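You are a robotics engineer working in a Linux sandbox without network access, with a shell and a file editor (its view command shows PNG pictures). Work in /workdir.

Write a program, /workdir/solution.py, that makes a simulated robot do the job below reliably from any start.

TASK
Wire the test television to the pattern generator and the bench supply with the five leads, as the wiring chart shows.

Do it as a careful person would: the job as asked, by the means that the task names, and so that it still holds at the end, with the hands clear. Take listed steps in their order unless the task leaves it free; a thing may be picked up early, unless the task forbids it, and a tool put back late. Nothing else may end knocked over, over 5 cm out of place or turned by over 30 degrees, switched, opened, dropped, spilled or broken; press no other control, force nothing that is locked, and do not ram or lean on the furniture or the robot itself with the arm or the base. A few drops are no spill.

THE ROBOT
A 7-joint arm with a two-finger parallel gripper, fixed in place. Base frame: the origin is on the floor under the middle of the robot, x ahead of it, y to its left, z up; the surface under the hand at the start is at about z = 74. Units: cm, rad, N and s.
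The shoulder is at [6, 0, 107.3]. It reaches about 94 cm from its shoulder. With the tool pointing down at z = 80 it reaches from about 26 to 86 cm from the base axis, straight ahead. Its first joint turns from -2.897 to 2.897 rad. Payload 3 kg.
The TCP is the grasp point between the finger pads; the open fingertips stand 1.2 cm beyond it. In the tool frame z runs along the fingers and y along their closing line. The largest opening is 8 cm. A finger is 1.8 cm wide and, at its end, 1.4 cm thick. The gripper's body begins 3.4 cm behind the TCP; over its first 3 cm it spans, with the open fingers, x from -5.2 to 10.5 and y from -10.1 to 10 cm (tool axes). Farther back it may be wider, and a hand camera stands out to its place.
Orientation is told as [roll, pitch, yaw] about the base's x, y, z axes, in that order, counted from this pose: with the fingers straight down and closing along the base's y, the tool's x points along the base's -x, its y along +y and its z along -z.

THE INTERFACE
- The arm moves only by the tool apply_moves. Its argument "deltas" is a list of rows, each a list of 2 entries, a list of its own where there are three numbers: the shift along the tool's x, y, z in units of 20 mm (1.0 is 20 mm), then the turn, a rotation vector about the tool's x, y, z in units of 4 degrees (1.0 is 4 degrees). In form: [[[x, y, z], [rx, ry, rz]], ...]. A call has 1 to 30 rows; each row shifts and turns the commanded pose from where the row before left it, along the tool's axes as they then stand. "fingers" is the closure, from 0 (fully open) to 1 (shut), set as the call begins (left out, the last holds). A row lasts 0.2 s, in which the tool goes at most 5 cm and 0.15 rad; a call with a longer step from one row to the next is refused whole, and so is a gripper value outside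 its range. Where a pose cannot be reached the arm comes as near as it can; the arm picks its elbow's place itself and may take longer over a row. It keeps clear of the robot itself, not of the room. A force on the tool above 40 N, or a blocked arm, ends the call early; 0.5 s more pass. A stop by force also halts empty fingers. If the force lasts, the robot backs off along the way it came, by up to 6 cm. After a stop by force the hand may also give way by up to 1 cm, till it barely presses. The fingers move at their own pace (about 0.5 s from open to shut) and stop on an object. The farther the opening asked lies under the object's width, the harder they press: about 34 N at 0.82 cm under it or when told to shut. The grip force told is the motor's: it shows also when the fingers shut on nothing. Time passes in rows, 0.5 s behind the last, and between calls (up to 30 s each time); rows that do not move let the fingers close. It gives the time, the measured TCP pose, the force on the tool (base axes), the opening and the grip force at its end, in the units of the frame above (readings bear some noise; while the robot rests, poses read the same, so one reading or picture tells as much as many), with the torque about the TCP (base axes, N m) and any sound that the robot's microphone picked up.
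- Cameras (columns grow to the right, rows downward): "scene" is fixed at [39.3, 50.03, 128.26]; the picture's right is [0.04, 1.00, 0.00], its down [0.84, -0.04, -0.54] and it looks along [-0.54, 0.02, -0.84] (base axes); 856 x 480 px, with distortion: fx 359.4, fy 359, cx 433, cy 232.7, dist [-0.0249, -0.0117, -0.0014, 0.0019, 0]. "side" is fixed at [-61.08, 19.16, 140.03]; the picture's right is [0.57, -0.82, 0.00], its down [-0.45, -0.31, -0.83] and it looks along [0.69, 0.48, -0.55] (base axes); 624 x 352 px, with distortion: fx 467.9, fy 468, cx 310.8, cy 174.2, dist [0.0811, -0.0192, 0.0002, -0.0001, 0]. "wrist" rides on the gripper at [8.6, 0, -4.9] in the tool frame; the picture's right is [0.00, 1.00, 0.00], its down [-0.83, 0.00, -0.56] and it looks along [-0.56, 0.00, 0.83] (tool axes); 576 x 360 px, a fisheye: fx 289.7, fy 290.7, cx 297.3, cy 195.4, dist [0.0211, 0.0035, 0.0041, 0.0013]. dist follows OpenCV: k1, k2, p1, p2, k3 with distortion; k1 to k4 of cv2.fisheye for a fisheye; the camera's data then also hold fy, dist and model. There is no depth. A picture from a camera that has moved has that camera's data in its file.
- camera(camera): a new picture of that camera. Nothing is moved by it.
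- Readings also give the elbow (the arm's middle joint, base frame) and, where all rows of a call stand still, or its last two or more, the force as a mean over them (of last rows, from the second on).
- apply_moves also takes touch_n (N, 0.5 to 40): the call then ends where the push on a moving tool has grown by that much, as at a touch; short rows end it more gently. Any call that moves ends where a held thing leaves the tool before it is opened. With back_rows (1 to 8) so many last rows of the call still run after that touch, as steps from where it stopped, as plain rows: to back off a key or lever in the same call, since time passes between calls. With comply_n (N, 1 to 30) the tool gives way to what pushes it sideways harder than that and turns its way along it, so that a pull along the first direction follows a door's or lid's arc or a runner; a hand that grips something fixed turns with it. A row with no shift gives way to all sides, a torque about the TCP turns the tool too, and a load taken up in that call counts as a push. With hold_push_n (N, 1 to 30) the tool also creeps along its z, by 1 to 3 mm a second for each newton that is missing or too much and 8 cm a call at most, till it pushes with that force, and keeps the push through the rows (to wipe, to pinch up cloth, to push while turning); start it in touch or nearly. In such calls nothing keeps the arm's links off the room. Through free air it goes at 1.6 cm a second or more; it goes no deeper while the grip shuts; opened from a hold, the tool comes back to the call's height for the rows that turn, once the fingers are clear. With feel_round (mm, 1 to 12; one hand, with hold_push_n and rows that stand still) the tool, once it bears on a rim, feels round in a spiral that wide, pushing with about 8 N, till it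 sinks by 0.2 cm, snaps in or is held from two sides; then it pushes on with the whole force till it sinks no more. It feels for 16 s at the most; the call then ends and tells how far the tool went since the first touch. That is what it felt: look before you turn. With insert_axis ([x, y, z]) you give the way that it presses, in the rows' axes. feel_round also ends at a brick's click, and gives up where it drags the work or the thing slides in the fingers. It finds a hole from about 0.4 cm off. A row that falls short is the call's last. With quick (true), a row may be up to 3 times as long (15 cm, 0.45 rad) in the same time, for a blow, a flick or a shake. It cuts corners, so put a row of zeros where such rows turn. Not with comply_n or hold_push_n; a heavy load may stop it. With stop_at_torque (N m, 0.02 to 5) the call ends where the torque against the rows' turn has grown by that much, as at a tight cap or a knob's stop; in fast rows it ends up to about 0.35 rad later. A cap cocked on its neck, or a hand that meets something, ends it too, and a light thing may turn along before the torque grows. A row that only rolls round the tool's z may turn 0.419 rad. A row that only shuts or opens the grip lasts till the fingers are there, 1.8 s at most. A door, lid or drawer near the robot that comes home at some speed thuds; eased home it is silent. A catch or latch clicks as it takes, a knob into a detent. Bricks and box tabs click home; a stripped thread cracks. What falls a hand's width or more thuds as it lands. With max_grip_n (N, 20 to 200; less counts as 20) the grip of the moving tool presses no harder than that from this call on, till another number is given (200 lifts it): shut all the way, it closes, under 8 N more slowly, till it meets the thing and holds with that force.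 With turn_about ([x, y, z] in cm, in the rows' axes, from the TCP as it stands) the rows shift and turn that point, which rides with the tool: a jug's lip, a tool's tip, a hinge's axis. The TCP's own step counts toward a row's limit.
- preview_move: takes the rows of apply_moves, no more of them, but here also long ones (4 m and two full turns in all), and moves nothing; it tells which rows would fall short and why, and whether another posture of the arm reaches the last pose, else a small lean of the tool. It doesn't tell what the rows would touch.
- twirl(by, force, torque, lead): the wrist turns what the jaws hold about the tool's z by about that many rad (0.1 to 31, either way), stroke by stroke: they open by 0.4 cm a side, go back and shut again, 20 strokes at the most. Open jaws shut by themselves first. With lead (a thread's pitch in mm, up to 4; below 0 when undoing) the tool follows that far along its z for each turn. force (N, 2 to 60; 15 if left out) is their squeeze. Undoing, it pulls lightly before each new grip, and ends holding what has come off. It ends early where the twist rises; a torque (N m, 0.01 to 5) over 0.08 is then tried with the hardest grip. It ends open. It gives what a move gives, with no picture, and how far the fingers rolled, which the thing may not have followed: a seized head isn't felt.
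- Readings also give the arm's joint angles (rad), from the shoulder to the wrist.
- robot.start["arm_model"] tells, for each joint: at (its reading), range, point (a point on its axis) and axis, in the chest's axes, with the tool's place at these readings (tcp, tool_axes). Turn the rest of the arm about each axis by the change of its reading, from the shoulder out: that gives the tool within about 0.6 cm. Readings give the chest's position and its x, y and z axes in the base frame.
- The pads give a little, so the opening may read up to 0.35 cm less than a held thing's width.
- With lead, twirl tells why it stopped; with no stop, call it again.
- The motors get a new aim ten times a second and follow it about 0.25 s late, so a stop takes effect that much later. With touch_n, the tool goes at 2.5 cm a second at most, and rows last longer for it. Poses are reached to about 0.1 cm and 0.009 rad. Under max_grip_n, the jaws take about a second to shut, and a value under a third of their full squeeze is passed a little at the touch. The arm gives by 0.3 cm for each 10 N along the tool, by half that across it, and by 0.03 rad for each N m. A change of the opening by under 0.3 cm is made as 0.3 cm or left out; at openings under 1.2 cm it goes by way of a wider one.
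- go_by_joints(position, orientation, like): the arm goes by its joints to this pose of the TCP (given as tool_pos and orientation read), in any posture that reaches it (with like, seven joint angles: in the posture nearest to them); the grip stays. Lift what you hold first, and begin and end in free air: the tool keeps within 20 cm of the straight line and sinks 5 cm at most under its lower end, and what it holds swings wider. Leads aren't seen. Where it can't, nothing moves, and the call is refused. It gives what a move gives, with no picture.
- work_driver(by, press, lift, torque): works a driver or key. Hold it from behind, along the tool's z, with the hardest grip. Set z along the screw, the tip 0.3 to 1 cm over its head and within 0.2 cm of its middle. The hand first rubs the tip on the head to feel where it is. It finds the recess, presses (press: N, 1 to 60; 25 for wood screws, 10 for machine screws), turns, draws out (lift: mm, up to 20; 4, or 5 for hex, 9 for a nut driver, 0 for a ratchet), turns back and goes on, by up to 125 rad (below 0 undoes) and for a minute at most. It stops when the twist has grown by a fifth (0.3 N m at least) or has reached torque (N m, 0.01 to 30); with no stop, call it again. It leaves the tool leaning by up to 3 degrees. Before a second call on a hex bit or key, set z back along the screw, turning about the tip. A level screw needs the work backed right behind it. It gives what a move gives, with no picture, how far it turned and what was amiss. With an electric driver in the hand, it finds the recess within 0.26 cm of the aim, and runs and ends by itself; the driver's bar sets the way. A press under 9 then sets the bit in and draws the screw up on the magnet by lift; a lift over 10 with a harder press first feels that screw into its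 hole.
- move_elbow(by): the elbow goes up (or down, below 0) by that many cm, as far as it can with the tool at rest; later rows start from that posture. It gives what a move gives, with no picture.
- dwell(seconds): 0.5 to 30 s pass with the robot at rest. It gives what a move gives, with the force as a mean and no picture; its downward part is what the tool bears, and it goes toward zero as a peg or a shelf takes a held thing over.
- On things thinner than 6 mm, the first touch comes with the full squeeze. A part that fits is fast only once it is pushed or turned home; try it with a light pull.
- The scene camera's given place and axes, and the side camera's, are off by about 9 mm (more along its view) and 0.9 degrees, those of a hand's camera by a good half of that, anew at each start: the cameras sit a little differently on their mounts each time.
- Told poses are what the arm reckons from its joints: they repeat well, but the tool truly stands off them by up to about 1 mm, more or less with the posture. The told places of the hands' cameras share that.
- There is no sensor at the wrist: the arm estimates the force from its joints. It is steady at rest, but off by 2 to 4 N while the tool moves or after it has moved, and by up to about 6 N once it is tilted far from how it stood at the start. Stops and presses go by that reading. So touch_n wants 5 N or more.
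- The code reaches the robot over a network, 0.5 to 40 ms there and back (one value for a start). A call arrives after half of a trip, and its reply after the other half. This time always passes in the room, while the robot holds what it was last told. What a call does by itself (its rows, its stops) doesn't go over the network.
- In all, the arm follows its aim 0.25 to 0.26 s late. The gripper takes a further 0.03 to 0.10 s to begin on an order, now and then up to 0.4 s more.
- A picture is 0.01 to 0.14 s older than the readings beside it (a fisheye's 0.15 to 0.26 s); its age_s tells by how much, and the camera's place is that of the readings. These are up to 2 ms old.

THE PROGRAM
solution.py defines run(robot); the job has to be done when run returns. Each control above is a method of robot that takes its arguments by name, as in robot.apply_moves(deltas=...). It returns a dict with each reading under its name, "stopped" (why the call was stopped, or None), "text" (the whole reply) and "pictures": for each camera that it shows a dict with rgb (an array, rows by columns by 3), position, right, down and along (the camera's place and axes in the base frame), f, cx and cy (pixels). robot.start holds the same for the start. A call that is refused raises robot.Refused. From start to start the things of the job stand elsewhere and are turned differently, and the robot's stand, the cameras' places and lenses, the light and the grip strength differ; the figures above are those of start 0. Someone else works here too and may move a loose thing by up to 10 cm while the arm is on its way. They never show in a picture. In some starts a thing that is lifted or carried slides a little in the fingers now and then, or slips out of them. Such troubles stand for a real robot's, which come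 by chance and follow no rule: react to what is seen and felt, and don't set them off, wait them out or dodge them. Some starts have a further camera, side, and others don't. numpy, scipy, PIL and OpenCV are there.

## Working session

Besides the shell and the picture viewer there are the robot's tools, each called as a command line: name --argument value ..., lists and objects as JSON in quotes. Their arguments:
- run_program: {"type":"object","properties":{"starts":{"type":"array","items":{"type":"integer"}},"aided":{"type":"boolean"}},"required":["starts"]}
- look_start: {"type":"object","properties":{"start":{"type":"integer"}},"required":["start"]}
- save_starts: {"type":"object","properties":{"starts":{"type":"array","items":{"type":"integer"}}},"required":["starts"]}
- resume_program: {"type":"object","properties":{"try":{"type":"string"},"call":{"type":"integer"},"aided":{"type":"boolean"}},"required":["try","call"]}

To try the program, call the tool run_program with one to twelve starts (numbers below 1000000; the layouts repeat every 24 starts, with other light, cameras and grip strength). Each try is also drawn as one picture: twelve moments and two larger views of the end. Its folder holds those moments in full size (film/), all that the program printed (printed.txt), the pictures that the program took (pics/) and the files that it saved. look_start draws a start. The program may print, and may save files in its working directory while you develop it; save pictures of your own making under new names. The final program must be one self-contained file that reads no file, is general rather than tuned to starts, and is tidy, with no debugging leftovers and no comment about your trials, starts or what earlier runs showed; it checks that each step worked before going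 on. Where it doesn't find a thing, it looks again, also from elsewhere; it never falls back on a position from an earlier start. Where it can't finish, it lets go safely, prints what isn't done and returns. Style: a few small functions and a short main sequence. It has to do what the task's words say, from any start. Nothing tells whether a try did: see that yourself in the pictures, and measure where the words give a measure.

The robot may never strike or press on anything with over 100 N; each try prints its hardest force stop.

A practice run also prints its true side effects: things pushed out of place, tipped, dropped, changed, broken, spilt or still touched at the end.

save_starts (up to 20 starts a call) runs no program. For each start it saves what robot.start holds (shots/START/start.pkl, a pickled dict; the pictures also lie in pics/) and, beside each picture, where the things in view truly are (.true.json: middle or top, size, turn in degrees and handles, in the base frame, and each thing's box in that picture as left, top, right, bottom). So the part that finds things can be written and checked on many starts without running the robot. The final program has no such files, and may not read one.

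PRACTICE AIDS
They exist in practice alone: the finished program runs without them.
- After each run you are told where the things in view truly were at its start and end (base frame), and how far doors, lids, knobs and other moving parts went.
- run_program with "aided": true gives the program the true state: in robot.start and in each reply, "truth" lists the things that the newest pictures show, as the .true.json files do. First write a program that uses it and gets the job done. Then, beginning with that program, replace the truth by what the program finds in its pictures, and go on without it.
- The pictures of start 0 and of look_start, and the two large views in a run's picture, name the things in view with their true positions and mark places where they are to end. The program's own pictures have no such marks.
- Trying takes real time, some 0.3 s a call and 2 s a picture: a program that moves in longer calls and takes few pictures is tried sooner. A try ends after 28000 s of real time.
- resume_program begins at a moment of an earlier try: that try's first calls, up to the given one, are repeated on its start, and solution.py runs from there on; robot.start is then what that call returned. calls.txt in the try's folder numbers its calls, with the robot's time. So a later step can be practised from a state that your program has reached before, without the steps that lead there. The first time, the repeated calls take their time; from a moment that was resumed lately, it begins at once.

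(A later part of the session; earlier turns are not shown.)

View /workdir/v/m.png

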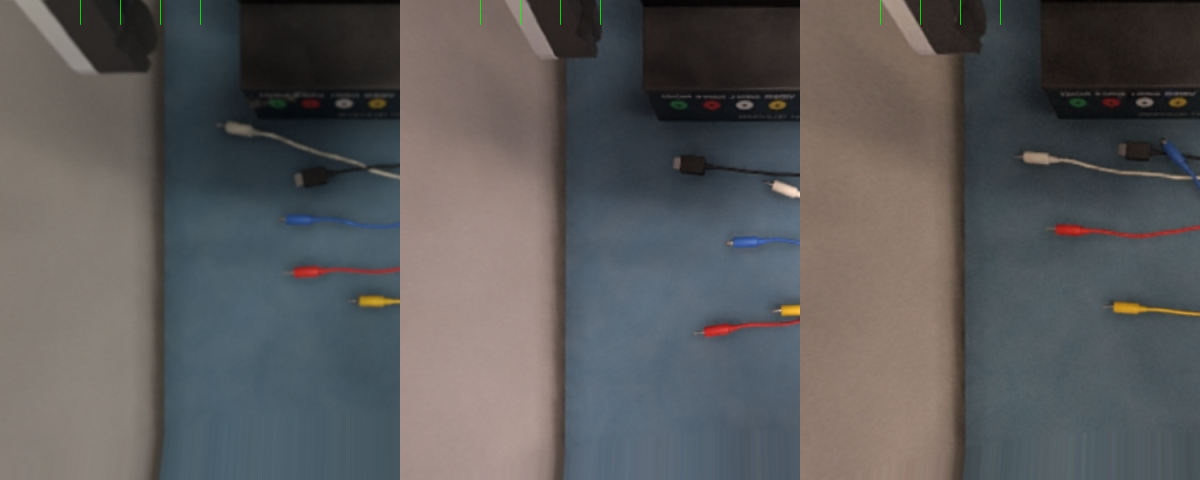

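```bash
cd /workdir && wc -l dev/*.py && cat dev/core.py
```

```text
   38 dev/base.py
   27 dev/cam.py
   11 dev/ch.py
  303 dev/core.py
  282 dev/core_old.py
   21 dev/dbg.py
   16 dev/e1.py
   29 dev/e2.py
   19 dev/e3.py
   37 dev/e4.py
   25 dev/e4lib.py
   41 dev/e5.py
   24 dev/ev.py
  353 dev/job.py
   32 dev/lib.py
   16 dev/mont.py
   10 dev/ov.py
   10 dev/pre.py
  146 dev/see.py
   18 dev/t1.py
   10 dev/t10.py
   19 dev/t2.py
    5 dev/t3.py
   55 dev/t4.py
   21 dev/t5.py
   15 dev/t6.py
   25 dev/t7.py
   25 dev/t8.py
   16 dev/t9.py
 1649 total
from collections import namedtuple

import numpy as np
import cv2
from scipy import ndimage
from scipy.optimize import least_squares
from scipy.spatial.transform import Rotation

TABLE = 74.0
UP = np.array([0.0, 0.0, 1.0])
TOOL_DOWN = np.diag([-1.0, 1.0, -1.0])
PITCH = 3.7
RING = 0.95
SOCKET_Z = TABLE + 4.5
STILL = [[0, 0, 0], [0, 0, 0]]
FACING = -1j
SHOULDER = np.array([6.0, 0.0, 107.3])


def turn(rotvec):
    return Rotation.from_rotvec(rotvec).as_matrix()


def heading(yaw):
    return np.array([np.cos(yaw), np.sin(yaw), 0.0])


def unit(z):
    return z / abs(z)


def wrap(angle):
    return (angle + np.pi) % (2 * np.pi) - np.pi


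def tool_axes(pose):
    return Rotation.from_euler("xyz", pose[3:]).as_matrix() @ TOOL_DOWN


def make_pose(pos, roll, pitch, yaw):
    """Six numbers, with the yaw counted the way the wrist can turn there."""
    middle = np.arctan2(pos[1], pos[0]) + np.pi / 4
    return np.r_[pos, roll, pitch, middle + wrap(yaw - middle)]


class View:
    """A picture of the hand camera with its place corrected by the mount error."""

    def __init__(self, picture, mount, balance=None):
        self.picture = picture
        self.K = np.array([[picture["f"], 0, picture["cx"]], [0, picture["fy"], picture["cy"]], [0, 0, 1.0]])
        self.dist = np.array(picture["dist"], float)
        self.log = np.log(picture["rgb"].astype(np.float32) + 8)
        if balance is None:
            blueness = self.log[..., 2] - self.log[..., 0]
            mat = np.median(self.log[blueness > np.percentile(blueness, 70)], axis=0)
            balance = mat - mat.mean() - np.float32([-0.24, 0.04, 0.20])
        self.balance = balance
        self.log -= balance
        self.mounted(mount)

    def mounted(self, mount):
        told = np.array([self.picture[k] for k in ("right", "down", "along")], float)
        self.eye = self.picture["position"] + mount[:3] @ told
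        self.axes = turn(mount[3:]) @ told
        return self

    def project(self, points):
        c = (np.asarray(points, float) - self.eye) @ self.axes.T
        r = np.hypot(c[..., 0], c[..., 1]) + 1e-9
        angle = np.arctan2(r, c[..., 2])
        scale = angle * np.polyval([*self.dist[::-1], 1], angle ** 2) / r
        return c[..., :2] * scale[..., None] * self.K.diagonal()[:2] + self.K[:2, 2]

    def rays(self, pixels):
        flat = cv2.fisheye.undistortPoints(np.reshape(pixels, (-1, 1, 2)).astype(float), self.K, self.dist)[:, 0]
        rays = np.c_[flat, np.ones(len(flat))] @ self.axes
        return rays / np.linalg.norm(rays, axis=1, keepdims=True)

    def sees(self, points, margin=3):
        uv = self.project(points)
        return np.all((uv > margin) & (uv < np.array(self.log.shape[1::-1]) - 1 - margin), axis=-1)

    def sample(self, points, image=None):
        """Log colours at a two-dimensional array of points in space."""
        uv = self.project(points).astype(np.float32)
        return cv2.remap(self.log if image is None else image, uv, None, cv2.INTER_LINEAR, borderMode=cv2.BORDER_REPLICATE)


def grid(centre, across, down, width, height, step):
    a, b = np.meshgrid(np.arange(-width / 2, width / 2 + 1e-6, step), np.arange(-height / 2, height / 2 + 1e-6, step))
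    return np.asarray(centre, float) + a[..., None] * across + b[..., None] * down


def blur(image, sigma):
    return cv2.GaussianBlur(image, (0, 0), sigma)


def peaks(score, size, least):
    return np.argwhere((score == ndimage.maximum_filter(score, size)) & (score > least))


class Arm:
    """Moves to poses in the base frame and keeps track of the commanded pose."""

    def __init__(self, robot):
        self.robot = robot
        self.mount = np.zeros(6)
        self.balance = None
        self.heard = ""
        self.read(robot.start)
        self.aim = self.pose

    def read(self, reply):
        self.reply = reply
        self.pose = make_pose(reply["tool_pos"], *reply["orientation"])
        self.gap = reply["finger_gap"]
        self.heard += " ".join(line for line in reply["text"].splitlines() if line.startswith("heard"))

    def move(self, pose=None, step=3.0, rest=0, **options):
        """Goes straight to a pose; returns False if it did not get there."""
        pose = self.aim if pose is None else pose
        way = pose - self.aim
        path = np.linspace(self.aim, pose, int(max(np.linalg.norm(way[:3]) / step, np.linalg.norm(way[3:]) / 0.11)) + 2)
        rows = [[((b - a)[:3] @ tool_axes(a) / 2).tolist(),
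                 (np.degrees(Rotation.from_matrix(tool_axes(a).T @ tool_axes(b)).as_rotvec()) / 4).tolist()]
                for a, b in zip(path, path[1:])] + [STILL] * rest
        for first in range(0, len(rows), 30):
            self.read(self.robot.apply_moves(deltas=rows[first:first + 30], **options))
            if self.reply["stopped"]:
                break
        miss = self.pose - pose
        arrived = not self.reply["stopped"] and np.linalg.norm(miss[:3]) < 0.35 and np.linalg.norm(miss[3:]) < 0.03
        self.aim = pose if arrived else self.pose
        return arrived

    def shift(self, by, **options):
        return self.move(self.aim + np.r_[by, 0, 0, 0], **options)

    def look(self):
        view = View(self.robot.camera(camera="wrist")["pictures"]["wrist"], self.mount, self.balance)
        view.fingertips = view.project(self.pose[:3] + tool_axes(self.pose) @ [1.1, 0, 1.3])[1]
        return view


def cord_heading(view):
    """Direction across the red and yellow cords, away from the robot, or None if none is in view."""
    points = grid([0, 0, TABLE + 0.3], heading(0), heading(np.pi / 2), 160, 160, 0.3)
    log = blur(view.sample(points), 0.7)
    warm = log[..., 0] - log[..., 2]
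    ground = ndimage.median_filter(warm, 11)
    labels, count = ndimage.label((warm > 0) & (ground < -0.2) & view.sees(points)
                                  & (np.linalg.norm(points[..., :2], axis=-1) < 80), np.ones((3, 3)))
    cords = [p for p in (points[labels == k + 1][:, :2] for k in range(count)) if np.ptp(p, axis=0).max() > 6]
    if not cords:
        return None
    across = np.linalg.eigh(sum(np.cov(p.T) * len(p) for p in cords))[1][:, 0]
    across *= np.sign(across @ np.vstack(cords).mean(0))
    return np.arctan2(across[1], across[0])


def find_triples(view, yaw):
    """The white rings that stand between a yellow and a red one: generator first, then television."""
    ahead, left = heading(yaw), heading(yaw + np.pi / 2)
    points = grid(75 * ahead - 10 * left + SOCKET_Z * UP, left, ahead, 110, 50, 0.2)
    r, g, b = np.moveaxis(view.sample(points), -1, 0)
    yellow, red, white = [(blur(m, 2.5) - blur(m, 8)) * view.sees(points) for m in (g - b, r - g, np.minimum(r, b))]
    triples = []
    for y in peaks(yellow, 9, 0.12):
        for q in peaks(red, 9, 0.12):
            span = points[tuple(y)] - points[tuple(q)]
            line = ndimage.map_coordinates(white, np.linspace(y, q, 5).T, order=1)
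            score = min(yellow[tuple(y)], red[tuple(q)], line[2] - max(line[1], line[3]))
            if abs(np.linalg.norm(span) - 2 * PITCH) < 0.9 and span @ left > 1.6 * PITCH and score > 0.12:
                triples.append((score, points[tuple(q)] + span / 2, span / np.linalg.norm(span)))
    pairs = [(a[0] + b[0], a[1], b[1]) for a in triples for b in triples
             if 18 < (a[1] - b[1]) @ a[2] < 45 and all(np.linalg.norm(np.cross(a[1] - b[1], t[2])) < 4 for t in (a, b))]
    return max(pairs, key=lambda p: p[0])[1:] if pairs else None


def measure_ring(view, centre, left, reach):
    """Pixel of the middle of the socket ring within reach of centre, or None."""
    step = 0.05
    points = grid(centre, -left, -UP, 2 * reach + 3, 2 * reach + 3, step)
    patch = blur(view.sample(points), 1.5)
    a, b = np.meshgrid(*[np.arange(-23, 24) * step] * 2)
    r = np.hypot(a, b) + 1e-9
    band = np.exp(-0.5 * ((r - RING) / 0.06) ** 2)
    drop = sum(cv2.filter2D(np.gradient(patch, step, axis=axis), -1, -band / band.sum() * c / r) for axis, c in ((1, a), (0, b)))
    drop = np.maximum(drop, 0)
    score = np.linalg.norm(drop, axis=-1) * (np.linalg.norm(points - centre, axis=-1) < reach)
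    best = np.unravel_index(score.argmax(), score.shape)
    angles, radii = np.linspace(0, 2 * np.pi, 48, endpoint=False), np.arange(0.7, 1.3, 0.01)
    rim = np.outer(np.cos(angles), left) + np.outer(np.sin(angles), UP)
    spokes = points[best] + radii[:, None] * rim[:, None]
    if score[best] < 0.6 or not view.sees(spokes).all():
        return None
    slope = ndimage.gaussian_filter1d(np.exp(view.sample(spokes)) @ drop[best], 4, axis=1, order=1)
    edge = rim * radii[slope.argmin(1), None]
    fit = least_squares(lambda x: np.linalg.norm(edge - x[0] * left - x[1] * UP, axis=1) - x[2], [0, 0, RING],
                        loss="cauchy", f_scale=0.03)
    if np.mean(np.abs(fit.fun) < 0.06) < 0.8:
        return None
    return view.project(points[best] + fit.x[0] * left + fit.x[1] * UP)


RINGS = {"supply": (0, 1), "generator": (2, 1, 0, -1), "television": (4, 1, 0, -1, -2)}


class Bench:
    """The row of panels. A place is a complex number: cm to the left along them, plus 1j per cm in front of them."""

    def __init__(self, origins, yaw):
        self.origins, self.yaw = origins, yaw
        self.ahead, self.left = heading(yaw), heading(yaw + np.pi / 2)
        self.origin = origins["generator"] * [1, 1, 0] + TABLE * UP

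    def socket(self, box, number):
        return self.origins[box] + number * PITCH * self.left

    def spot(self, place, height):
        return (self.origin + np.multiply.outer(np.real(place), self.left)
                - np.multiply.outer(np.imag(place), self.ahead) + np.multiply.outer(height, UP))

    def place(self, point):
        return (point - self.origin) @ (self.left - 1j * self.ahead)

    def pose(self, place, height, way=FACING, tilt=0.0, roll=0.0):
        """The hand pointing along way, with the fingertips swung forward by tilt."""
        return make_pose(self.spot(place, height), roll, -tilt, self.yaw + np.angle(way / FACING))


def calibrate(views, bench):
    """Fits the places of the boxes and the camera's mount error to the rings seen in several views."""
    def unpack(x):
        for view in views:
            view.mounted(x[:6])
        return Bench(dict(zip(RINGS, x[7:].reshape(3, 3))), x[6])

    def misfit(x):
        fitted = unpack(x)
        pixels = [view.project(fitted.socket(*ring)) - pixel for view, ring, pixel in seen]
        return np.r_[np.ravel(pixels), (x - first) * weights]

    x = first = np.r_[np.zeros(6), bench.yaw, np.ravel([bench.origins[box] for box in RINGS])]
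    weights = np.r_[[0.5] * 3, [30] * 3, [0.1] * 10]
    for reach in (1.6, 0.6):
        bench, seen = unpack(x), []
        for view in views:
            for ring in [(box, number) for box in RINGS for number in RINGS[box]]:
                ray = bench.socket(*ring) - view.eye
                if np.linalg.norm(ray) < min(30, 2 * ray @ bench.ahead) and view.sees(bench.socket(*ring)):
                    pixel = measure_ring(view, bench.socket(*ring), bench.left, reach)
                    if pixel is not None:
                        seen.append((view, ring, pixel))
        if any(len({id(view) for view, ring, _ in seen if ring[0] == box}) < 2 for box in RINGS):
            return None
        fit = least_squares(misfit, x, loss="soft_l1", f_scale=0.5)
        x = fit.x
    error = np.median(np.abs(fit.fun[:2 * len(seen)]))
    note("calib", len(seen), round(error, 2), x[:3], np.degrees(x[3:7]))
    return (unpack(x), x[:6]) if error < 0.8 else None


def find_bench(arm):
    """Looks round from a safe height till the generator and the television are in view."""
    bearing = np.arctan2(arm.pose[1], arm.pose[0])
    first = cord_heading(View(arm.robot.start["pictures"]["wrist"], arm.mount))
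    for offset in (0.0, 0.3, -0.3, 0.8, -0.8, 1.3, -1.3, 1.9, -1.9):
        yaw = (bearing if first is None else first) + offset
        arm.move(make_pose(46 * heading(yaw - 0.2) + (TABLE + 30) * UP, 0, -0.25, yaw), rest=1, fingers=0.0)
        view = arm.look()
        found = find_triples(view, yaw)
        if found:
            arm.balance = view.balance
            generator, television = found
            left = (generator - television) / np.linalg.norm(generator - television)
            origins = {"supply": generator + 5 * PITCH * left, "generator": generator, "television": television}
            return Bench(origins, np.arctan2(-left[0], left[1]))
    return None


SURVEY = [(17, 6, 14, 0, 25, 0), (12, 8, 15, 35, 5, 0), (4, 6, 14, 0, 25, 20), (0, 6, 13, -35, 20, 0),
          (-10, 8, 16, 0, 10, -20), (-20, 6, 13, 30, 25, 0), (-24, 5, 12, 0, 25, 0), (-29, 7, 14, -35, 5, 0)]


def survey(arm):
    for attempt in range(3):
        bench = find_bench(arm)
        if bench is None:
            return None
        views = []
        arm.move(bench.pose(15 + 12j, 22, tilt=0.25))
        for s, d, h, *angles in SURVEY:
            yaw, tilt, roll = np.radians(angles)
            arm.move(bench.pose(complex(s, d + attempt), h + attempt, FACING * np.exp(1j * yaw), tilt, roll), rest=1)
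            views.append(arm.look())
        arm.shift(8 * UP - 8 * bench.ahead)
        result = calibrate(views, bench)
        if result:
            bench, arm.mount = result
            return bench
    return None
```

```bash
cd /workdir && cat dev/see.py
```

```text
LEADS = ("blue", "black", "yellow", "white", "red")
WIDTH = {"blue": 1.3, "black": 2.1, "yellow": 1.3, "white": 1.3, "red": 1.3}
PIN = {"blue": 1.0, "black": 0.9, "yellow": 1.4, "white": 1.4, "red": 1.4}
RADIUS = 0.65
STEP = 0.1
Plug = namedtuple("Plug", "lead place way height cord score slant")


def patch(a0, a1, b0, b1, step=0.2):
    """Points that fill a rectangle, as complex numbers."""
    a, b = (np.linspace(lo, hi, int((hi - lo) / step + 1.5)) for lo, hi in ((a0, a1), (b0, b1)))
    return np.add.outer(a, 1j * b).ravel()


def colour_maps(log):
    """For each lead, how much every pixel of a top view has its colour rather than the mat's (0 to 1)."""
    small = cv2.resize(log, None, fx=STEP / 0.4, fy=STEP / 0.4, interpolation=cv2.INTER_AREA)
    ground = cv2.medianBlur(np.uint8(np.clip(small * 45, 0, 255)), 19).astype(np.float32) / 45 + 0.011
    r, g, b = np.moveaxis(log - cv2.resize(blur(ground, 1.5), log.shape[1::-1]), -1, 0)
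    yellow = np.minimum((g - b - 0.25) / 0.6, (r - b) / 1.0)
    red = (r - g - 0.4 - 0.5 * np.maximum(g - b, 0)) / 0.6
    dull = 1 - np.clip(blur(np.clip(np.maximum(red, yellow), 0, 1), 1) * 4, 0, 1)
    dark = np.minimum((-g - 0.15) / 0.4, (blur(r - b, 1.5) + 0.08) / 0.13)
    grey = np.minimum((r - b - 0.1) / 0.25, (-b - 0.05) / 0.2)
    maps = {"yellow": yellow, "red": red,
            "blue": np.minimum((b - g - 0.06) / 0.25, (b - r - 0.08) / 0.35),
            "white": np.minimum((np.exp(b) - 0.95) / 0.35, (np.exp(r) - 1.15) / 0.9) * dull,
            "black": np.maximum(dark, grey) * dull}
    return {lead: np.clip(m, 0, 1) for lead, m in maps.items()}


def silhouette(lead, places, slant):
    """How a plug that points along +1 covers these places when seen with the given slant per cm of height."""
    up = np.linspace(-RADIUS, RADIUS, 9)[:, None]
    z = places + slant * up
    radial = np.hypot(z.imag, up)
    body = np.maximum(abs(z.real) - 1.5, abs(z.imag) - WIDTH[lead] / 2 if lead == "black" else radial - RADIUS)
    tail = np.maximum(z.real, radial - np.interp(z.real, [-2.6, -2.4, -1.5], [0.22, 0.36, 0.45]))
    return np.clip(0.5 - np.minimum(body, tail).min(0) / 0.3, 0, 1)


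def outline(plug, places, margin):
    """Which of the places a plug covers, from its pin to the start of its cord."""
    z = (places - plug.place) / plug.way
    return (abs(z.imag) < WIDTH[plug.lead] / 2 + margin) & (z.real > -2.3 - margin) & (z.real < 1.5 + PIN[plug.lead] + margin)


class TopView:
    """A camera view laid flat on a level plane at the given height."""

    def __init__(self, bench, view, corner, size, height=RADIUS):
        self.places = corner + np.arange(0, size.real, STEP) + 1j * np.arange(0, size.imag, STEP)[:, None]
        self.height = height
        points = bench.spot(self.places, height)
        self.seen = view.sees(points) & (view.project(points)[..., 1] < view.fingertips)
        self.slant = (bench.place(view.eye) - self.places) / (view.eye[2] - TABLE - height)
        log = view.sample(points)
        log[~self.seen] = np.median(log[self.seen], axis=0)
        self.colours = {lead: m * self.seen for lead, m in colour_maps(log).items()}
        bright = sum(m for lead, m in self.colours.items() if lead != "black")
        self.hidden = {lead: np.clip(2 * (bright - m * (lead != "black")) + ~self.seen, 0, 1) for lead, m in self.colours.items()}

    def at(self, image, places):
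        pixel = (np.asarray(places) - self.places[0, 0]) / STEP
        return ndimage.map_coordinates(image, [pixel.imag, pixel.real], order=1)

    def trace(self, lead, place, way, length):
        """Follows a cord in steps of 1 cm; gives its points and how plain each is."""
        bends = np.linspace(-0.6, 0.6, 25)
        points, plain = [], []
        for _ in range(length):
            ways = way * np.exp(1j * bends)
            ahead = place + np.outer(ways, np.linspace(0.4, 2.6, 12))
            seen = np.maximum(self.at(self.colours[lead], ahead), 0.25 * self.at(self.hidden[lead], ahead)).mean(1)
            best = np.argmax(seen - 0.25 * bends ** 2)
            way = ways[best]
            place += way
            points.append(place)
            plain.append(seen[best])
        return np.array(points), np.array(plain)

    def fit(self, lead, place, way):
        """The pose near the given one in which a plug's silhouette suits the colour best, and how well."""
        window = patch(-3.6, 2.7, -2.1, 2.1, 0.15)
        window = window[(window.real < 1.6) | (abs(window.imag) > WIDTH[lead] / 2)]
        model = silhouette(lead, window, self.at(self.slant, [place])[0] / way)
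        shown = self.at(self.hidden[lead], place + way * window) < 0.5
        share = model[shown].sum() / model.sum()
        if share < 0.4:
            return place, way, 0.0
        window, model = window[shown], model[shown]

        def pose(x):
            return place + way * complex(*x[:2]), way * np.exp(1j * x[2])

        def misfit(x):
            centre, axis = pose(x)
            return self.at(self.colours[lead], centre + axis * window) - x[3] * model

        fit = least_squares(misfit, [0, 0, 0, 0.9], max_nfev=15, ftol=1e-3)
        seen = fit.fun + fit.x[3] * model
        return *pose(fit.x), np.corrcoef(seen + 1e-6 * model, model)[0, 1] * min(1, fit.x[3] / 0.6, 0.8 + 0.2 * share)

    def plugs(self, lead):
        """All that looks like a plug of this lead with a cord behind it."""
        ways = np.exp(1j * np.arange(24) * np.pi / 12)
        for peak in peaks(blur(self.colours[lead], 5), 15, 0.42):
            middle = self.places[tuple(peak)]
            tail = self.at(self.colours[lead] + 0.3 * self.hidden[lead], middle - np.outer(ways, patch(1.2, 3.6, -0.2, 0.2))).mean(1)
            for way in ways[(tail >= np.roll(tail, 1)) & (tail > np.roll(tail, -1)) & (tail > 0.2)]:
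                place, way, score = self.fit(lead, *self.fit(lead, middle, way)[:2])
                cord, plain = self.trace(lead, place - 2.3 * way, -way, 22)
                score -= 0.6 * max(0, 0.35 - np.median(plain[:7]))
                if score > 0.7:
                    yield Plug(lead, place, way, self.height, cord, score, self.at(self.slant, [place])[0])


class Mat:
    """What lies in front of the boxes, seen from above from several places."""

    def __init__(self, bench, views, right):
        self.tops = [TopView(bench, view, right + 0.4j, 88 + 44j) for view in views]
        self.places, self.at = self.tops[0].places, self.tops[0].at
        steepest = np.argmin([abs(top.slant) + 9 * ~top.seen for top in self.tops], axis=0)
        self.colours = {lead: np.choose(steepest, [top.colours[lead] for top in self.tops]) for lead in LEADS}
        self.things = np.float32(sum(self.colours.values()) > 0.45)

    def plugs(self, lead):
        """The plugs of a lead, the plainest first; where two views show one, they also give its height."""
        found = sorted((p for top in self.tops for p in top.plugs(lead)), key=lambda p: 0.15 * abs(p.slant) - p.score)
        plugs = []
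        while found:
            plug = found.pop(0)
            for other in found:
                if abs(plug.slant - other.slant) > 0.4 and abs(plug.way - other.way) < 0.4:
                    rise = (other.place - plug.place) / (plug.slant - other.slant)
                    if abs(rise.imag) < 0.5 and -0.5 < rise.real < 4:
                        found = [p for p in found if abs(p.place - other.place) > 2]
                        rise = rise.real * (rise.real > 0.45)
                        plug = plug._replace(place=plug.place + plug.slant * rise, height=plug.height + rise)
                        break
            plugs.append(plug)
            found = [p for p in found if abs(p.place - plug.place) > 2.5]
        return plugs
```

```bash
cd /workdir && cat dev/job.py && cat dev/dbg.py dev/build.sh dev/brief.sh dev/last.sh
```

```text
CHART = {"blue": (("supply", 0), ("television", 4)),
         "black": (("generator", 3), ("television", 2)),
         "yellow": (("generator", 1), ("television", 1)),
         "white": (("generator", 0), ("television", 0)),
         "red": (("generator", -1), ("television", -1))}
GRIP_TILT, RAKE_TILT = 0.17, 0.35
OVER_AXIS = 1.12
CARRY = 8.5
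Grip = namedtuple("Grip", "place height way tilt opening")
Step = namedtuple("Step", "cost action plug grip")

# The hand's outline: (forward, above the grasp point, half width) of its body, the box on it, and the camera.
HULL = np.array([(f, y, b) for f, b, half in ((1.8, 3.4, 10.1), (-1.8, 3.4, 10.1), (3.2, 5.5, 10.1), (-3.2, 5.5, 10.1),
                                              (5.2, 4.4, 2.2), (-6.5, 3.4, 2.5), (-8.5, 3.6, 2.5), (-10.5, 4.6, 2.5))
                 for y in np.linspace(-half, half, 13)])


def cheapest(steps):
    return min(steps, key=lambda step: step.cost, default=None)


class Job:
    def __init__(self, arm, bench):
        self.arm, self.bench = arm, bench
        self.empty = {lead: list(sockets) for lead, sockets in CHART.items()}
        self.tried = []
        self.wall = -49.0

    def socket_place(self, socket):
        return self.bench.place(self.bench.socket(*socket))

    def filled(self):
        return [self.socket_place(s) for lead in CHART for s in CHART[lead] if s not in self.empty[lead]]

    def go(self, place, height, way=FACING, tilt=0.0, **options):
        return self.arm.move(self.bench.pose(place, height, way, tilt), **options)

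    def rise(self, height):
        self.arm.shift(max(0, TABLE + height - self.arm.aim[2]) * UP)

    def open(self, gap):
        self.arm.move(fingers=float(np.clip(1 - gap / 8, 0, 1)), rest=2)

    def look_down(self, attempt):
        """Looks down on both halves of the bench and finds the loose plugs."""
        self.rise(14)
        views = []
        for place in sorted([12 + 12j, -28 + 12j], key=lambda p: abs(p - self.bench.place(self.arm.aim[:3]))):
            self.go(place + 4 * min(attempt, 1) * 1j ** attempt, 34, tilt=-0.38, rest=1, fingers=0.0)
            views.append(self.arm.look())
        self.mat = Mat(self.bench, views, self.wall + 0.5)
        self.plugs = [plug for lead in CHART for plug in self.mat.plugs(lead)[:len(self.empty[lead])]]

    # What the hand can do where

    def fits(self, grip, also=()):
        """Whether the arm reaches a grip with the hand clear of the boxes, the wall and the plugs that are in."""
        pose = self.bench.pose(*grip[:4])
        bearing = np.arctan2(pose[1], pose[0])
        wrist = pose[:3] - 20.7 * tool_axes(pose)[:, 2] - 8.8 * heading(bearing) - SHOULDER
        if not (29 < np.linalg.norm(wrist) < 70 and abs(pose[5] - bearing - np.pi / 4) < 2.75):
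            return False
        side = (HULL[:, 0] + 1j * HULL[:, 2]) * np.exp(1j * grip.tilt)
        places = grip.place + grip.way * (side.real + 1j * HULL[:, 1])
        s, d = places.real, places.imag
        top = np.where(d < 0.4, np.where(s < self.socket_place(("television", 5)).real, 7.5, 10.2), 0.0)
        top[s > self.socket_place(("supply", 3.5)).real] += 3
        for socket in [*self.filled(), *also]:
            top[(abs(s - socket.real) < 1.8) & (d < 6)] += 5.5
        return bool(np.all((grip.height + side.imag > top) & (s > self.wall + 0.5)))

    def socket_for(self, plug):
        sockets = self.empty[plug.lead]
        mate = [p.place for p in self.plugs if p.lead == plug.lead and p is not plug] + [plug.cord[-1]]
        return sockets[0] if plug.place.real > mate[0].real else sockets[-1]

    def side(self, plug):
        """+1 for the left end of a lead, -1 for the right one."""
        return -1 if self.socket_for(plug)[0] == "television" else 1

    def swung(self, plug, grip, place, way):
        """Where a grip goes when its plug is laid elsewhere; None if the wrist would wind a loop into the cord."""
        spin = way / plug.way
        target = grip._replace(place=place + (grip.place - plug.place) * spin, way=grip.way * spin)
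        turned = self.bench.pose(*target[:4])[5] - self.bench.pose(*grip[:4])[5]
        wanted = np.angle(way * self.side(plug)) - np.angle(plug.way * self.side(plug))
        return target if abs(turned - wanted) < 1 else None

    def around(self, plug):
        """Maps of all things but this plug, and of those among them that stand higher than a cord."""
        places = self.mat.places
        tall = cv2.morphologyEx(self.mat.things, cv2.MORPH_OPEN, cv2.getStructuringElement(cv2.MORPH_ELLIPSE, (11, 11)))
        for other in self.plugs:
            tall[outline(other, places, 0.0)] = 1
        for socket in self.filled():
            tall[(abs(places.real - socket.real) < 1.5) & (places.imag < 10)] = 1
        keep = ~outline(plug, places, 0.35)
        return np.maximum(self.mat.things, tall) * keep, tall * keep

    def area(self, image, place, way, *box):
        return self.mat.at(image, place + way * patch(*box)).sum() * 0.04

    def burden(self, plug):
        """How much other leads lie on a plug, and loose ones on its cord."""
        others = {lead: self.mat.colours[lead] > 0.7 for lead in LEADS if lead != plug.lead}
        on_plug = self.area(np.float32(sum(others.values())), plug.place, plug.way, -2.4, 1.3 + PIN[plug.lead], -0.3, 0.3)
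        cord = np.linspace(plug.cord[:-1], plug.cord[1:], 6).ravel()
        on_cord = sum(self.mat.at(np.float32(m), cord).sum() > 1 for lead, m in others.items() if len(self.empty[lead]) == 2)
        return min(4, 10 * on_plug) + on_cord

    def holds(self, plug, low, tall):
        """The ways to take a plug by its body, with the fingertips just above any cords on the mat."""
        for aside in (0, 0.6, -0.6, 1.2, -1.2, 1.8, -1.8, 2.4, -2.4, 2.9, -2.9):
            opening = min(8, WIDTH[plug.lead] + 0.9 + 2 * abs(aside))
            for along in (-0.3, 0.3, -0.8):
                place, half = plug.place + plug.way * complex(along, aside), opening / 2 + 1.55
                cost = 0.4 * abs(aside) + 0.8 * abs(along + 0.3) + self.area(8 * tall + 0.3 * low, place, plug.way, -1, 1.3, -half, half)
                for way, tilt in ((plug.way, GRIP_TILT), (plug.way, 0), (-plug.way, 0)):
                    grip = Grip(place, plug.height + OVER_AXIS - 0.12 * (tilt == 0), way, tilt, opening)
                    if self.fits(grip):
                        yield cost + 0.2 * (tilt == 0), grip

    def pinches(self, plug, low):
        """The ways to take a plug by the cord just behind it."""
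        for k in range(1, 7):
            along = unit(plug.cord[k - 1] - plug.cord[k + 1])
            mess = sum(self.area(low, plug.cord[k], along * sign, -1.2, 1.2, 0.6, 2.3) for sign in (1, -1))
            for way, tilt in ((along, 0), (-along, 0), (along, 0.26), (-along, 0.26)):
                grip = Grip(plug.cord[k], 1.3 + 0.8 * tilt, way, tilt, 1.4)
                if self.fits(grip):
                    yield 2 + 0.2 * k + tilt + 8 * mess, grip

    def rakes(self, plug, low, tall):
        """The ways to draw a plug away from the boxes by hooking its cord; the opening stands for the stroke."""
        for goal in (8.8, 11.2):
            stroke = goal - plug.place.imag
            if stroke < 1.5:
                continue
            landing = 1.5 * min(3, self.area(tall, plug.place, 1, -3, 3, 0, stroke + 3.5)) + 0.8 * (goal < 10)
            for k in range(1, len(plug.cord) - 1):
                for behind in (1.2, 0.7, 0.2):
                    grip = Grip(plug.cord[k] - 1j * behind, 1.5, FACING, RAKE_TILT, stroke + behind - 0.6)
                    if grip.place.imag > 1.5 and abs((plug.cord[k + 1] - plug.cord[k - 1]).real) > 1.2 and self.fits(grip):
                        mess = self.area(tall + 0.7 * low, grip.place, 1, -1.5, 1.5, behind + 0.6, stroke + 1.5)
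                        mess += 4 * self.area(tall, grip.place, 1, -1.6, 1.6, -1.4, 0.8)
                        yield landing + 0.15 * k + 2 * (1.2 - behind) + 0.6 * mess, grip

    def options(self, plug):
        """The best way to plug in, to move and to rake a plug, each a step or None."""
        low, tall = self.around(plug)
        holds, burden = list(self.holds(plug, low, tall)), self.burden(plug)
        socket = self.socket_place(self.socket_for(plug))
        wiring = cheapest(Step(cost + burden + 3 * (plug.height > 1), self.plug_in, plug, grip) for cost, grip in holds
                          if grip.tilt and self.swung(plug, grip, socket + 8j, FACING))
        moving = cheapest(Step(cost + burden, self.lay_free, plug, grip) for cost, grip in [*holds, *self.pinches(plug, low)])
        raking = cheapest(Step(cost, self.rake, plug, grip) for cost, grip in self.rakes(plug, low, tall))
        return wiring, moving, raking

    def harm(self, plug, other, needed):
        """How much harder it gets to take another plug once this one is in."""
        socket = self.socket_place(self.socket_for(plug))
        if needed is None or not self.fits(needed.grip, [socket]):
            return 12 * (abs(other.place - socket) < 22)
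        return 7 * (-8 < (other.place - socket).real * self.side(plug) < 3 and other.place.imag < 21)

    def choose(self):
        """The most promising next step, or None."""
        options = [self.options(plug) for plug in self.plugs]
        needed = [wiring or raking or moving for wiring, moving, raking in options]
        steps = []
        for plug, (wiring, moving, raking) in zip(self.plugs, options):
            others = [(p, n) for p, n in zip(self.plugs, needed) if p is not plug]
            if wiring:
                steps.append(wiring._replace(cost=wiring.cost + sum(self.harm(plug, p, n) for p, n in others)))
            if raking and not (wiring and wiring.cost < 1.5):
                steps.append(raking._replace(cost=raking.cost + 1))
            if moving:
                stuck = not wiring or wiring.cost > 3
                in_the_way = any(n and (n.cost > 2.5 or n.action != self.plug_in) and abs((p.place - plug.place).real) < 6
                                 and -3 < (plug.place - p.place).imag < 10 for p, n in others)
                harmed = any(self.harm(p, plug, wiring) for p, _ in others)
                steps.append(moving._replace(cost=moving.cost + (4 if stuck or in_the_way else 6 if harmed else 15)))
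        steps = [step._replace(cost=step.cost + 2.5 * self.tried.count(self.label(step))) for step in steps]
        note("  options", " ".join(f"{a.__name__[:4]}-{p.lead[:3]}{p.place.real:.0f}:{c:.1f}" for c, a, p, g in sorted(steps, key=lambda s: s[0])[:8]))
        return cheapest(steps)

    def label(self, step):
        return step.action, self.socket_for(step.plug)

    def free_spot(self, plug, grip):
        """The grip moved to where its plug lies free, out of the way, and without a pull on its cord."""
        low, tall = self.around(plug)
        for point in plug.cord[:12]:
            low[abs(self.mat.places - point) < 0.8] = 0
        side = self.side(plug)
        places = patch(self.wall + 8, 27, 13, 40, 1.0)
        ways = side * np.exp(1j * np.clip(np.angle((places - plug.cord[-1]) * side), -0.6, 0.6))
        cost = 0.15 * abs(places - plug.place) + 0.15 * np.maximum(0, 20 - abs(places - plug.cord[-1]))
        for image, room in ((tall, 4), (low, 1.5)):
            free = ndimage.distance_transform_edt(image == 0) * STEP
            cost += 3 * np.maximum(0, room - self.mat.at(free, places[:, None] + np.outer(ways, [-2, 0, 2.5])).min(1))
        cord = np.linspace(places, plug.cord[-1], 20)
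        for other in self.plugs:
            if other.lead != plug.lead:
                cost += 1.5 * np.maximum(0, 4 - abs(cord - other.place).min(0))
                cost += 3 * (other.place.imag < 11) * (abs((places - other.place).real) < 7) * (places.imag < 17)
        for socket in [s for lead in CHART for s in CHART[lead] if s != self.socket_for(plug)]:
            cost += 0.5 * np.maximum(0, 23 - places.imag) * (abs((places - self.socket_place(socket)).real) < 6)
        for socket in set(CHART[plug.lead]) - set(self.empty[plug.lead]):
            cost += 3 * np.maximum(0, abs(places - self.socket_place(socket) - 7j) - 39)
        for k in np.argsort(cost)[:400]:
            target = self.swung(plug, grip, places[k], ways[k])
            if target and self.fits(target) and self.fits(Grip(places[k], RADIUS + OVER_AXIS, ways[k], GRIP_TILT, 0)):
                return target._replace(height=min(target.height, RADIUS + OVER_AXIS))
        return None

    # Actions

    def check_plug(self, plug):
        """Looks at a plug from close by; gives it as it lies now, or None if it is not there."""
        corner = complex(plug.place.real - 8, max(0.4, plug.place.imag - 8))
        near = TopView(self.bench, self.arm.look(), corner, 16 + 16j, plug.height)
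        place, way, score = near.fit(plug.lead, *near.fit(plug.lead, plug.place, plug.way)[:2])
        shift = (place - plug.place) / plug.way
        note("  close", np.round(shift, 2), np.degrees(np.angle(way / plug.way)), score)
        if score < 0.6 or abs(shift) > 1.5:
            return None
        return plug._replace(place=place, way=way) if abs(shift) > 0.5 and score > 0.9 else plug

    def take(self, plug, grip):
        """Closes the fingers on a plug or its cord; gives the plug as last seen, or None if it is not held."""
        arm, by_body = self.arm, grip.opening > 1.5
        self.go(grip.place, 16, grip.way, grip.tilt, fingers=1 - grip.opening / 8)
        if not self.go(grip.place, CARRY, grip.way, grip.tilt, rest=1):
            return None
        if by_body:
            seen = self.check_plug(plug)
            if seen is None and self.tried.count(self.tried[-1]) % 2:
                return None
            grip, plug = (self.swung(plug, grip, seen.place, seen.way) or grip, seen) if seen else (grip, plug)
        self.go(grip.place, grip.height + 1.5, grip.way, grip.tilt, step=2)
        self.go(*grip[:4], step=0.35, touch_n=6)
        st(self, "  down")
        if arm.pose[2] > TABLE + grip.height + 0.3:
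            return None
        arm.move(fingers=1.0, rest=4)
        st(self, "  shut")
        if not (0.9 < arm.gap < 2.4 if by_body else 0.1 < arm.gap < 0.5):
            self.open(grip.opening)
            return None
        self.held = arm.gap
        return plug

    def carry(self, plug, grip, target):
        """Draws a held plug from under what may lie on it and brings it over the target; False if that failed."""
        back = grip._replace(place=self.bench.place(self.arm.aim[:3]) - 2 * plug.way, height=grip.height + 0.8)
        if self.fits(back):
            self.go(*back[:4], step=1.2)
        self.rise(CARRY)
        arrived = self.go(target.place, CARRY, target.way, target.tilt, step=2.5)
        st(self, "  carried")
        return arrived and self.arm.gap > self.held - 0.25

    def put_down(self):
        """Lowers what is still held to the mat and lets it go."""
        if self.arm.gap > 0.1:
            self.arm.shift((TABLE + 3 - self.arm.aim[2]) * UP, step=1.5)
            self.arm.shift((TABLE + 1.8 - self.arm.aim[2]) * UP, step=0.4, touch_n=6)
        self.open(self.arm.gap + 1.2)

    def lay_free(self, plug, grip):
        target = self.free_spot(plug, grip)
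        if target and self.take(plug, grip):
            note("  target", np.round(target.place, 1), np.degrees(np.angle(target.way)))
            self.carry(plug, grip, target)
            self.put_down()

    def rake(self, plug, grip):
        """Hooks the closed fingers behind a cord and draws it away from the boxes."""
        self.go(grip.place + 3j, 14, tilt=grip.tilt, fingers=1.0)
        self.go(grip.place, 3, tilt=grip.tilt, step=2)
        self.go(grip.place, 1.3, tilt=grip.tilt, step=0.3, touch_n=6)
        st(self, "  down")
        if self.arm.pose[2] < TABLE + 2.1:
            self.arm.shift(0.05 * UP - grip.opening * self.bench.ahead, step=1, rest=1)
            st(self, "  raked")
            self.arm.shift(1.5 * UP + 0.7 * self.bench.ahead)

    def push_home(self, place, height, pin):
        """Pushes the held plug into the socket before it; True if it snapped in."""
        arm, ahead = self.arm, self.bench.ahead
        self.go(place + 1j * (pin + 1.5), CARRY, tilt=GRIP_TILT)
        ready = self.go(place + 1j * (pin + 0.5), height, tilt=GRIP_TILT, step=1.5, rest=1)
        st(self, "  pre"); arm.look()
        if not ready or arm.gap < self.held - 0.25:
            return False
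        arm.heard = ""
        self.go(place - 0.3j, height, tilt=GRIP_TILT, step=0.2, touch_n=6)
        st(self, "  touch")
        arm.move(rest=4, hold_push_n=28, feel_round=4, insert_axis=(ahead @ tool_axes(arm.aim)).tolist())
        arm.aim = arm.pose
        st(self, "  feel"); note("  short", np.round(self.bench.place(arm.pose[:3]) - place, 2), arm.pose[2] - TABLE - height)
        if "snap" not in arm.heard and (self.bench.place(arm.pose[:3]) - place).imag < 0.7:
            arm.shift(1.2 * ahead, step=0.1, touch_n=30)
            st(self, "  more"); note("  short", np.round(self.bench.place(arm.pose[:3]) - place, 2), arm.pose[2] - TABLE - height)
        return "snap" in arm.heard

    def plug_in(self, plug, grip):
        """Takes a plug by its body and pushes it home; lays it down again if it does not snap in."""
        arm, bench, socket = self.arm, self.bench, self.socket_for(plug)
        spare = self.free_spot(plug, grip) or grip
        plug = self.take(plug, grip)
        if plug is None:
            return
        place = self.socket_place(socket) + 1j * (1.5 + ((plug.place - bench.place(arm.pose[:3])) / plug.way).real)
        height = bench.socket(*socket)[2] - TABLE + (arm.pose[2] - TABLE - plug.height)
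        if abs(arm.gap - WIDTH[plug.lead] + 0.12) < 0.2 and self.carry(plug, grip, grip._replace(place=place + 7j, way=FACING)):
            if self.push_home(place, height, PIN[plug.lead]):
                self.empty[plug.lead].remove(socket)
                self.open(arm.gap + 0.9)
                arm.shift(5 * UP - 1.5 * bench.ahead)
                return
            arm.shift(-3 * bench.ahead, step=1)
        if arm.gap > 0.1:
            self.rise(CARRY)
            self.go(spare.place, CARRY, spare.way, spare.tilt, step=2.5)
        self.put_down()


def main(robot):
    arm = Arm(robot)
    bench = survey(arm)
    job = Job(arm, bench)
    TRACK.append(job)
    misses = 0
    for _ in range(LIMIT):
        job.look_down(misses)
        note("t", arm.reply["clock"], " ".join(f"{p.lead[:3]}({p.place.real:.0f},{p.place.imag:.0f}){p.score:.2f}" for p in job.plugs))
        if not any(job.empty.values()):
            break
        step = job.choose()
        if step is None:
            misses += 1
            if misses > 3:
                break
            continue
        _, action, plug, grip = step
        job.tried.append(job.label(step))
        note(len(LOG), action.__name__.upper(), plug.lead, np.round(plug.place, 1), "grip", np.round((grip.place - plug.place) / plug.way, 1), grip.height, grip.tilt, grip.opening)
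        action(plug, grip)
    print("left", {k: v for k, v in job.empty.items() if v}, "steps", len(job.tried))

import pickle, time, sys
np.set_printoptions(suppress=True, precision=2, linewidth=200)
LOG=[]; TRACK=[]; LIMIT=26
def look(self):
    rep=self.robot.camera(camera='wrist'); pic=dict(rep['pictures']['wrist'])
    v=View(pic,self.mount,self.balance); v.fingertips = v.project(self.pose[:3] + tool_axes(self.pose) @ [1.1, 0, 1.3])[1]
    job=TRACK[0] if TRACK else None
    LOG.append(dict(tag=sys._getframe(1).f_code.co_name,pic=pic,pose=self.pose.copy(),truth=rep.get('truth'),gap=self.gap,mount=self.mount.copy(),balance=self.balance,clock=self.reply['clock'],
        bench=(job.bench.origins,job.bench.yaw) if job else None, empty={k:list(x) for k,x in job.empty.items()} if job else None))
    return v
Arm.look=look
NOTES=open('notes.txt','w')
def note(*a):
    print(*[round(float(x),2) if isinstance(x,(float,np.floating)) else x for x in a],file=NOTES,flush=True)
def st(job,tag):
    arm=job.arm; r=arm.reply
    note(tag,np.round(job.bench.place(arm.pose[:3]),1),arm.pose[2]-TABLE,'F',np.round(r['force']).astype(int),'gap',arm.gap,(r['stopped'] or '')[:70].replace('stopped in row','row').replace('the force on the tool','F'),*[l for l in r['text'].split('\n') if 'heard' in l])
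def run(robot):
    try: main(robot)
    finally: pickle.dump(LOG,open('log.pkl','wb'))
cd /workdir; cat dev/core.py dev/see.py dev/job.py dev/dbg.py > solution.py; python -c "import ast;ast.parse(open('solution.py').read())"
# one line per step
awk '/^[0-9]+ [A-Z_]+ /{printf "\n%s %s %s %s %s|", $1, substr($2,1,4), $3, $4, $6} /  close/{printf " c%s", $4} /  down/{printf " z%s", $3} /  shut/{for(i=1;i<=NF;i++) if($i=="gap") printf " g%s", $(i+1)} /  carried/{if($0~/row|left/) printf " CARRYSTOP"} /snap/{printf " SNAP"} /  short/{printf " %s", $2} /above 40|over 40/{printf " F40"} END{print ""}' $1/notes.txt
ls -d /workdir/runs/* | tail -${1:-1}
```

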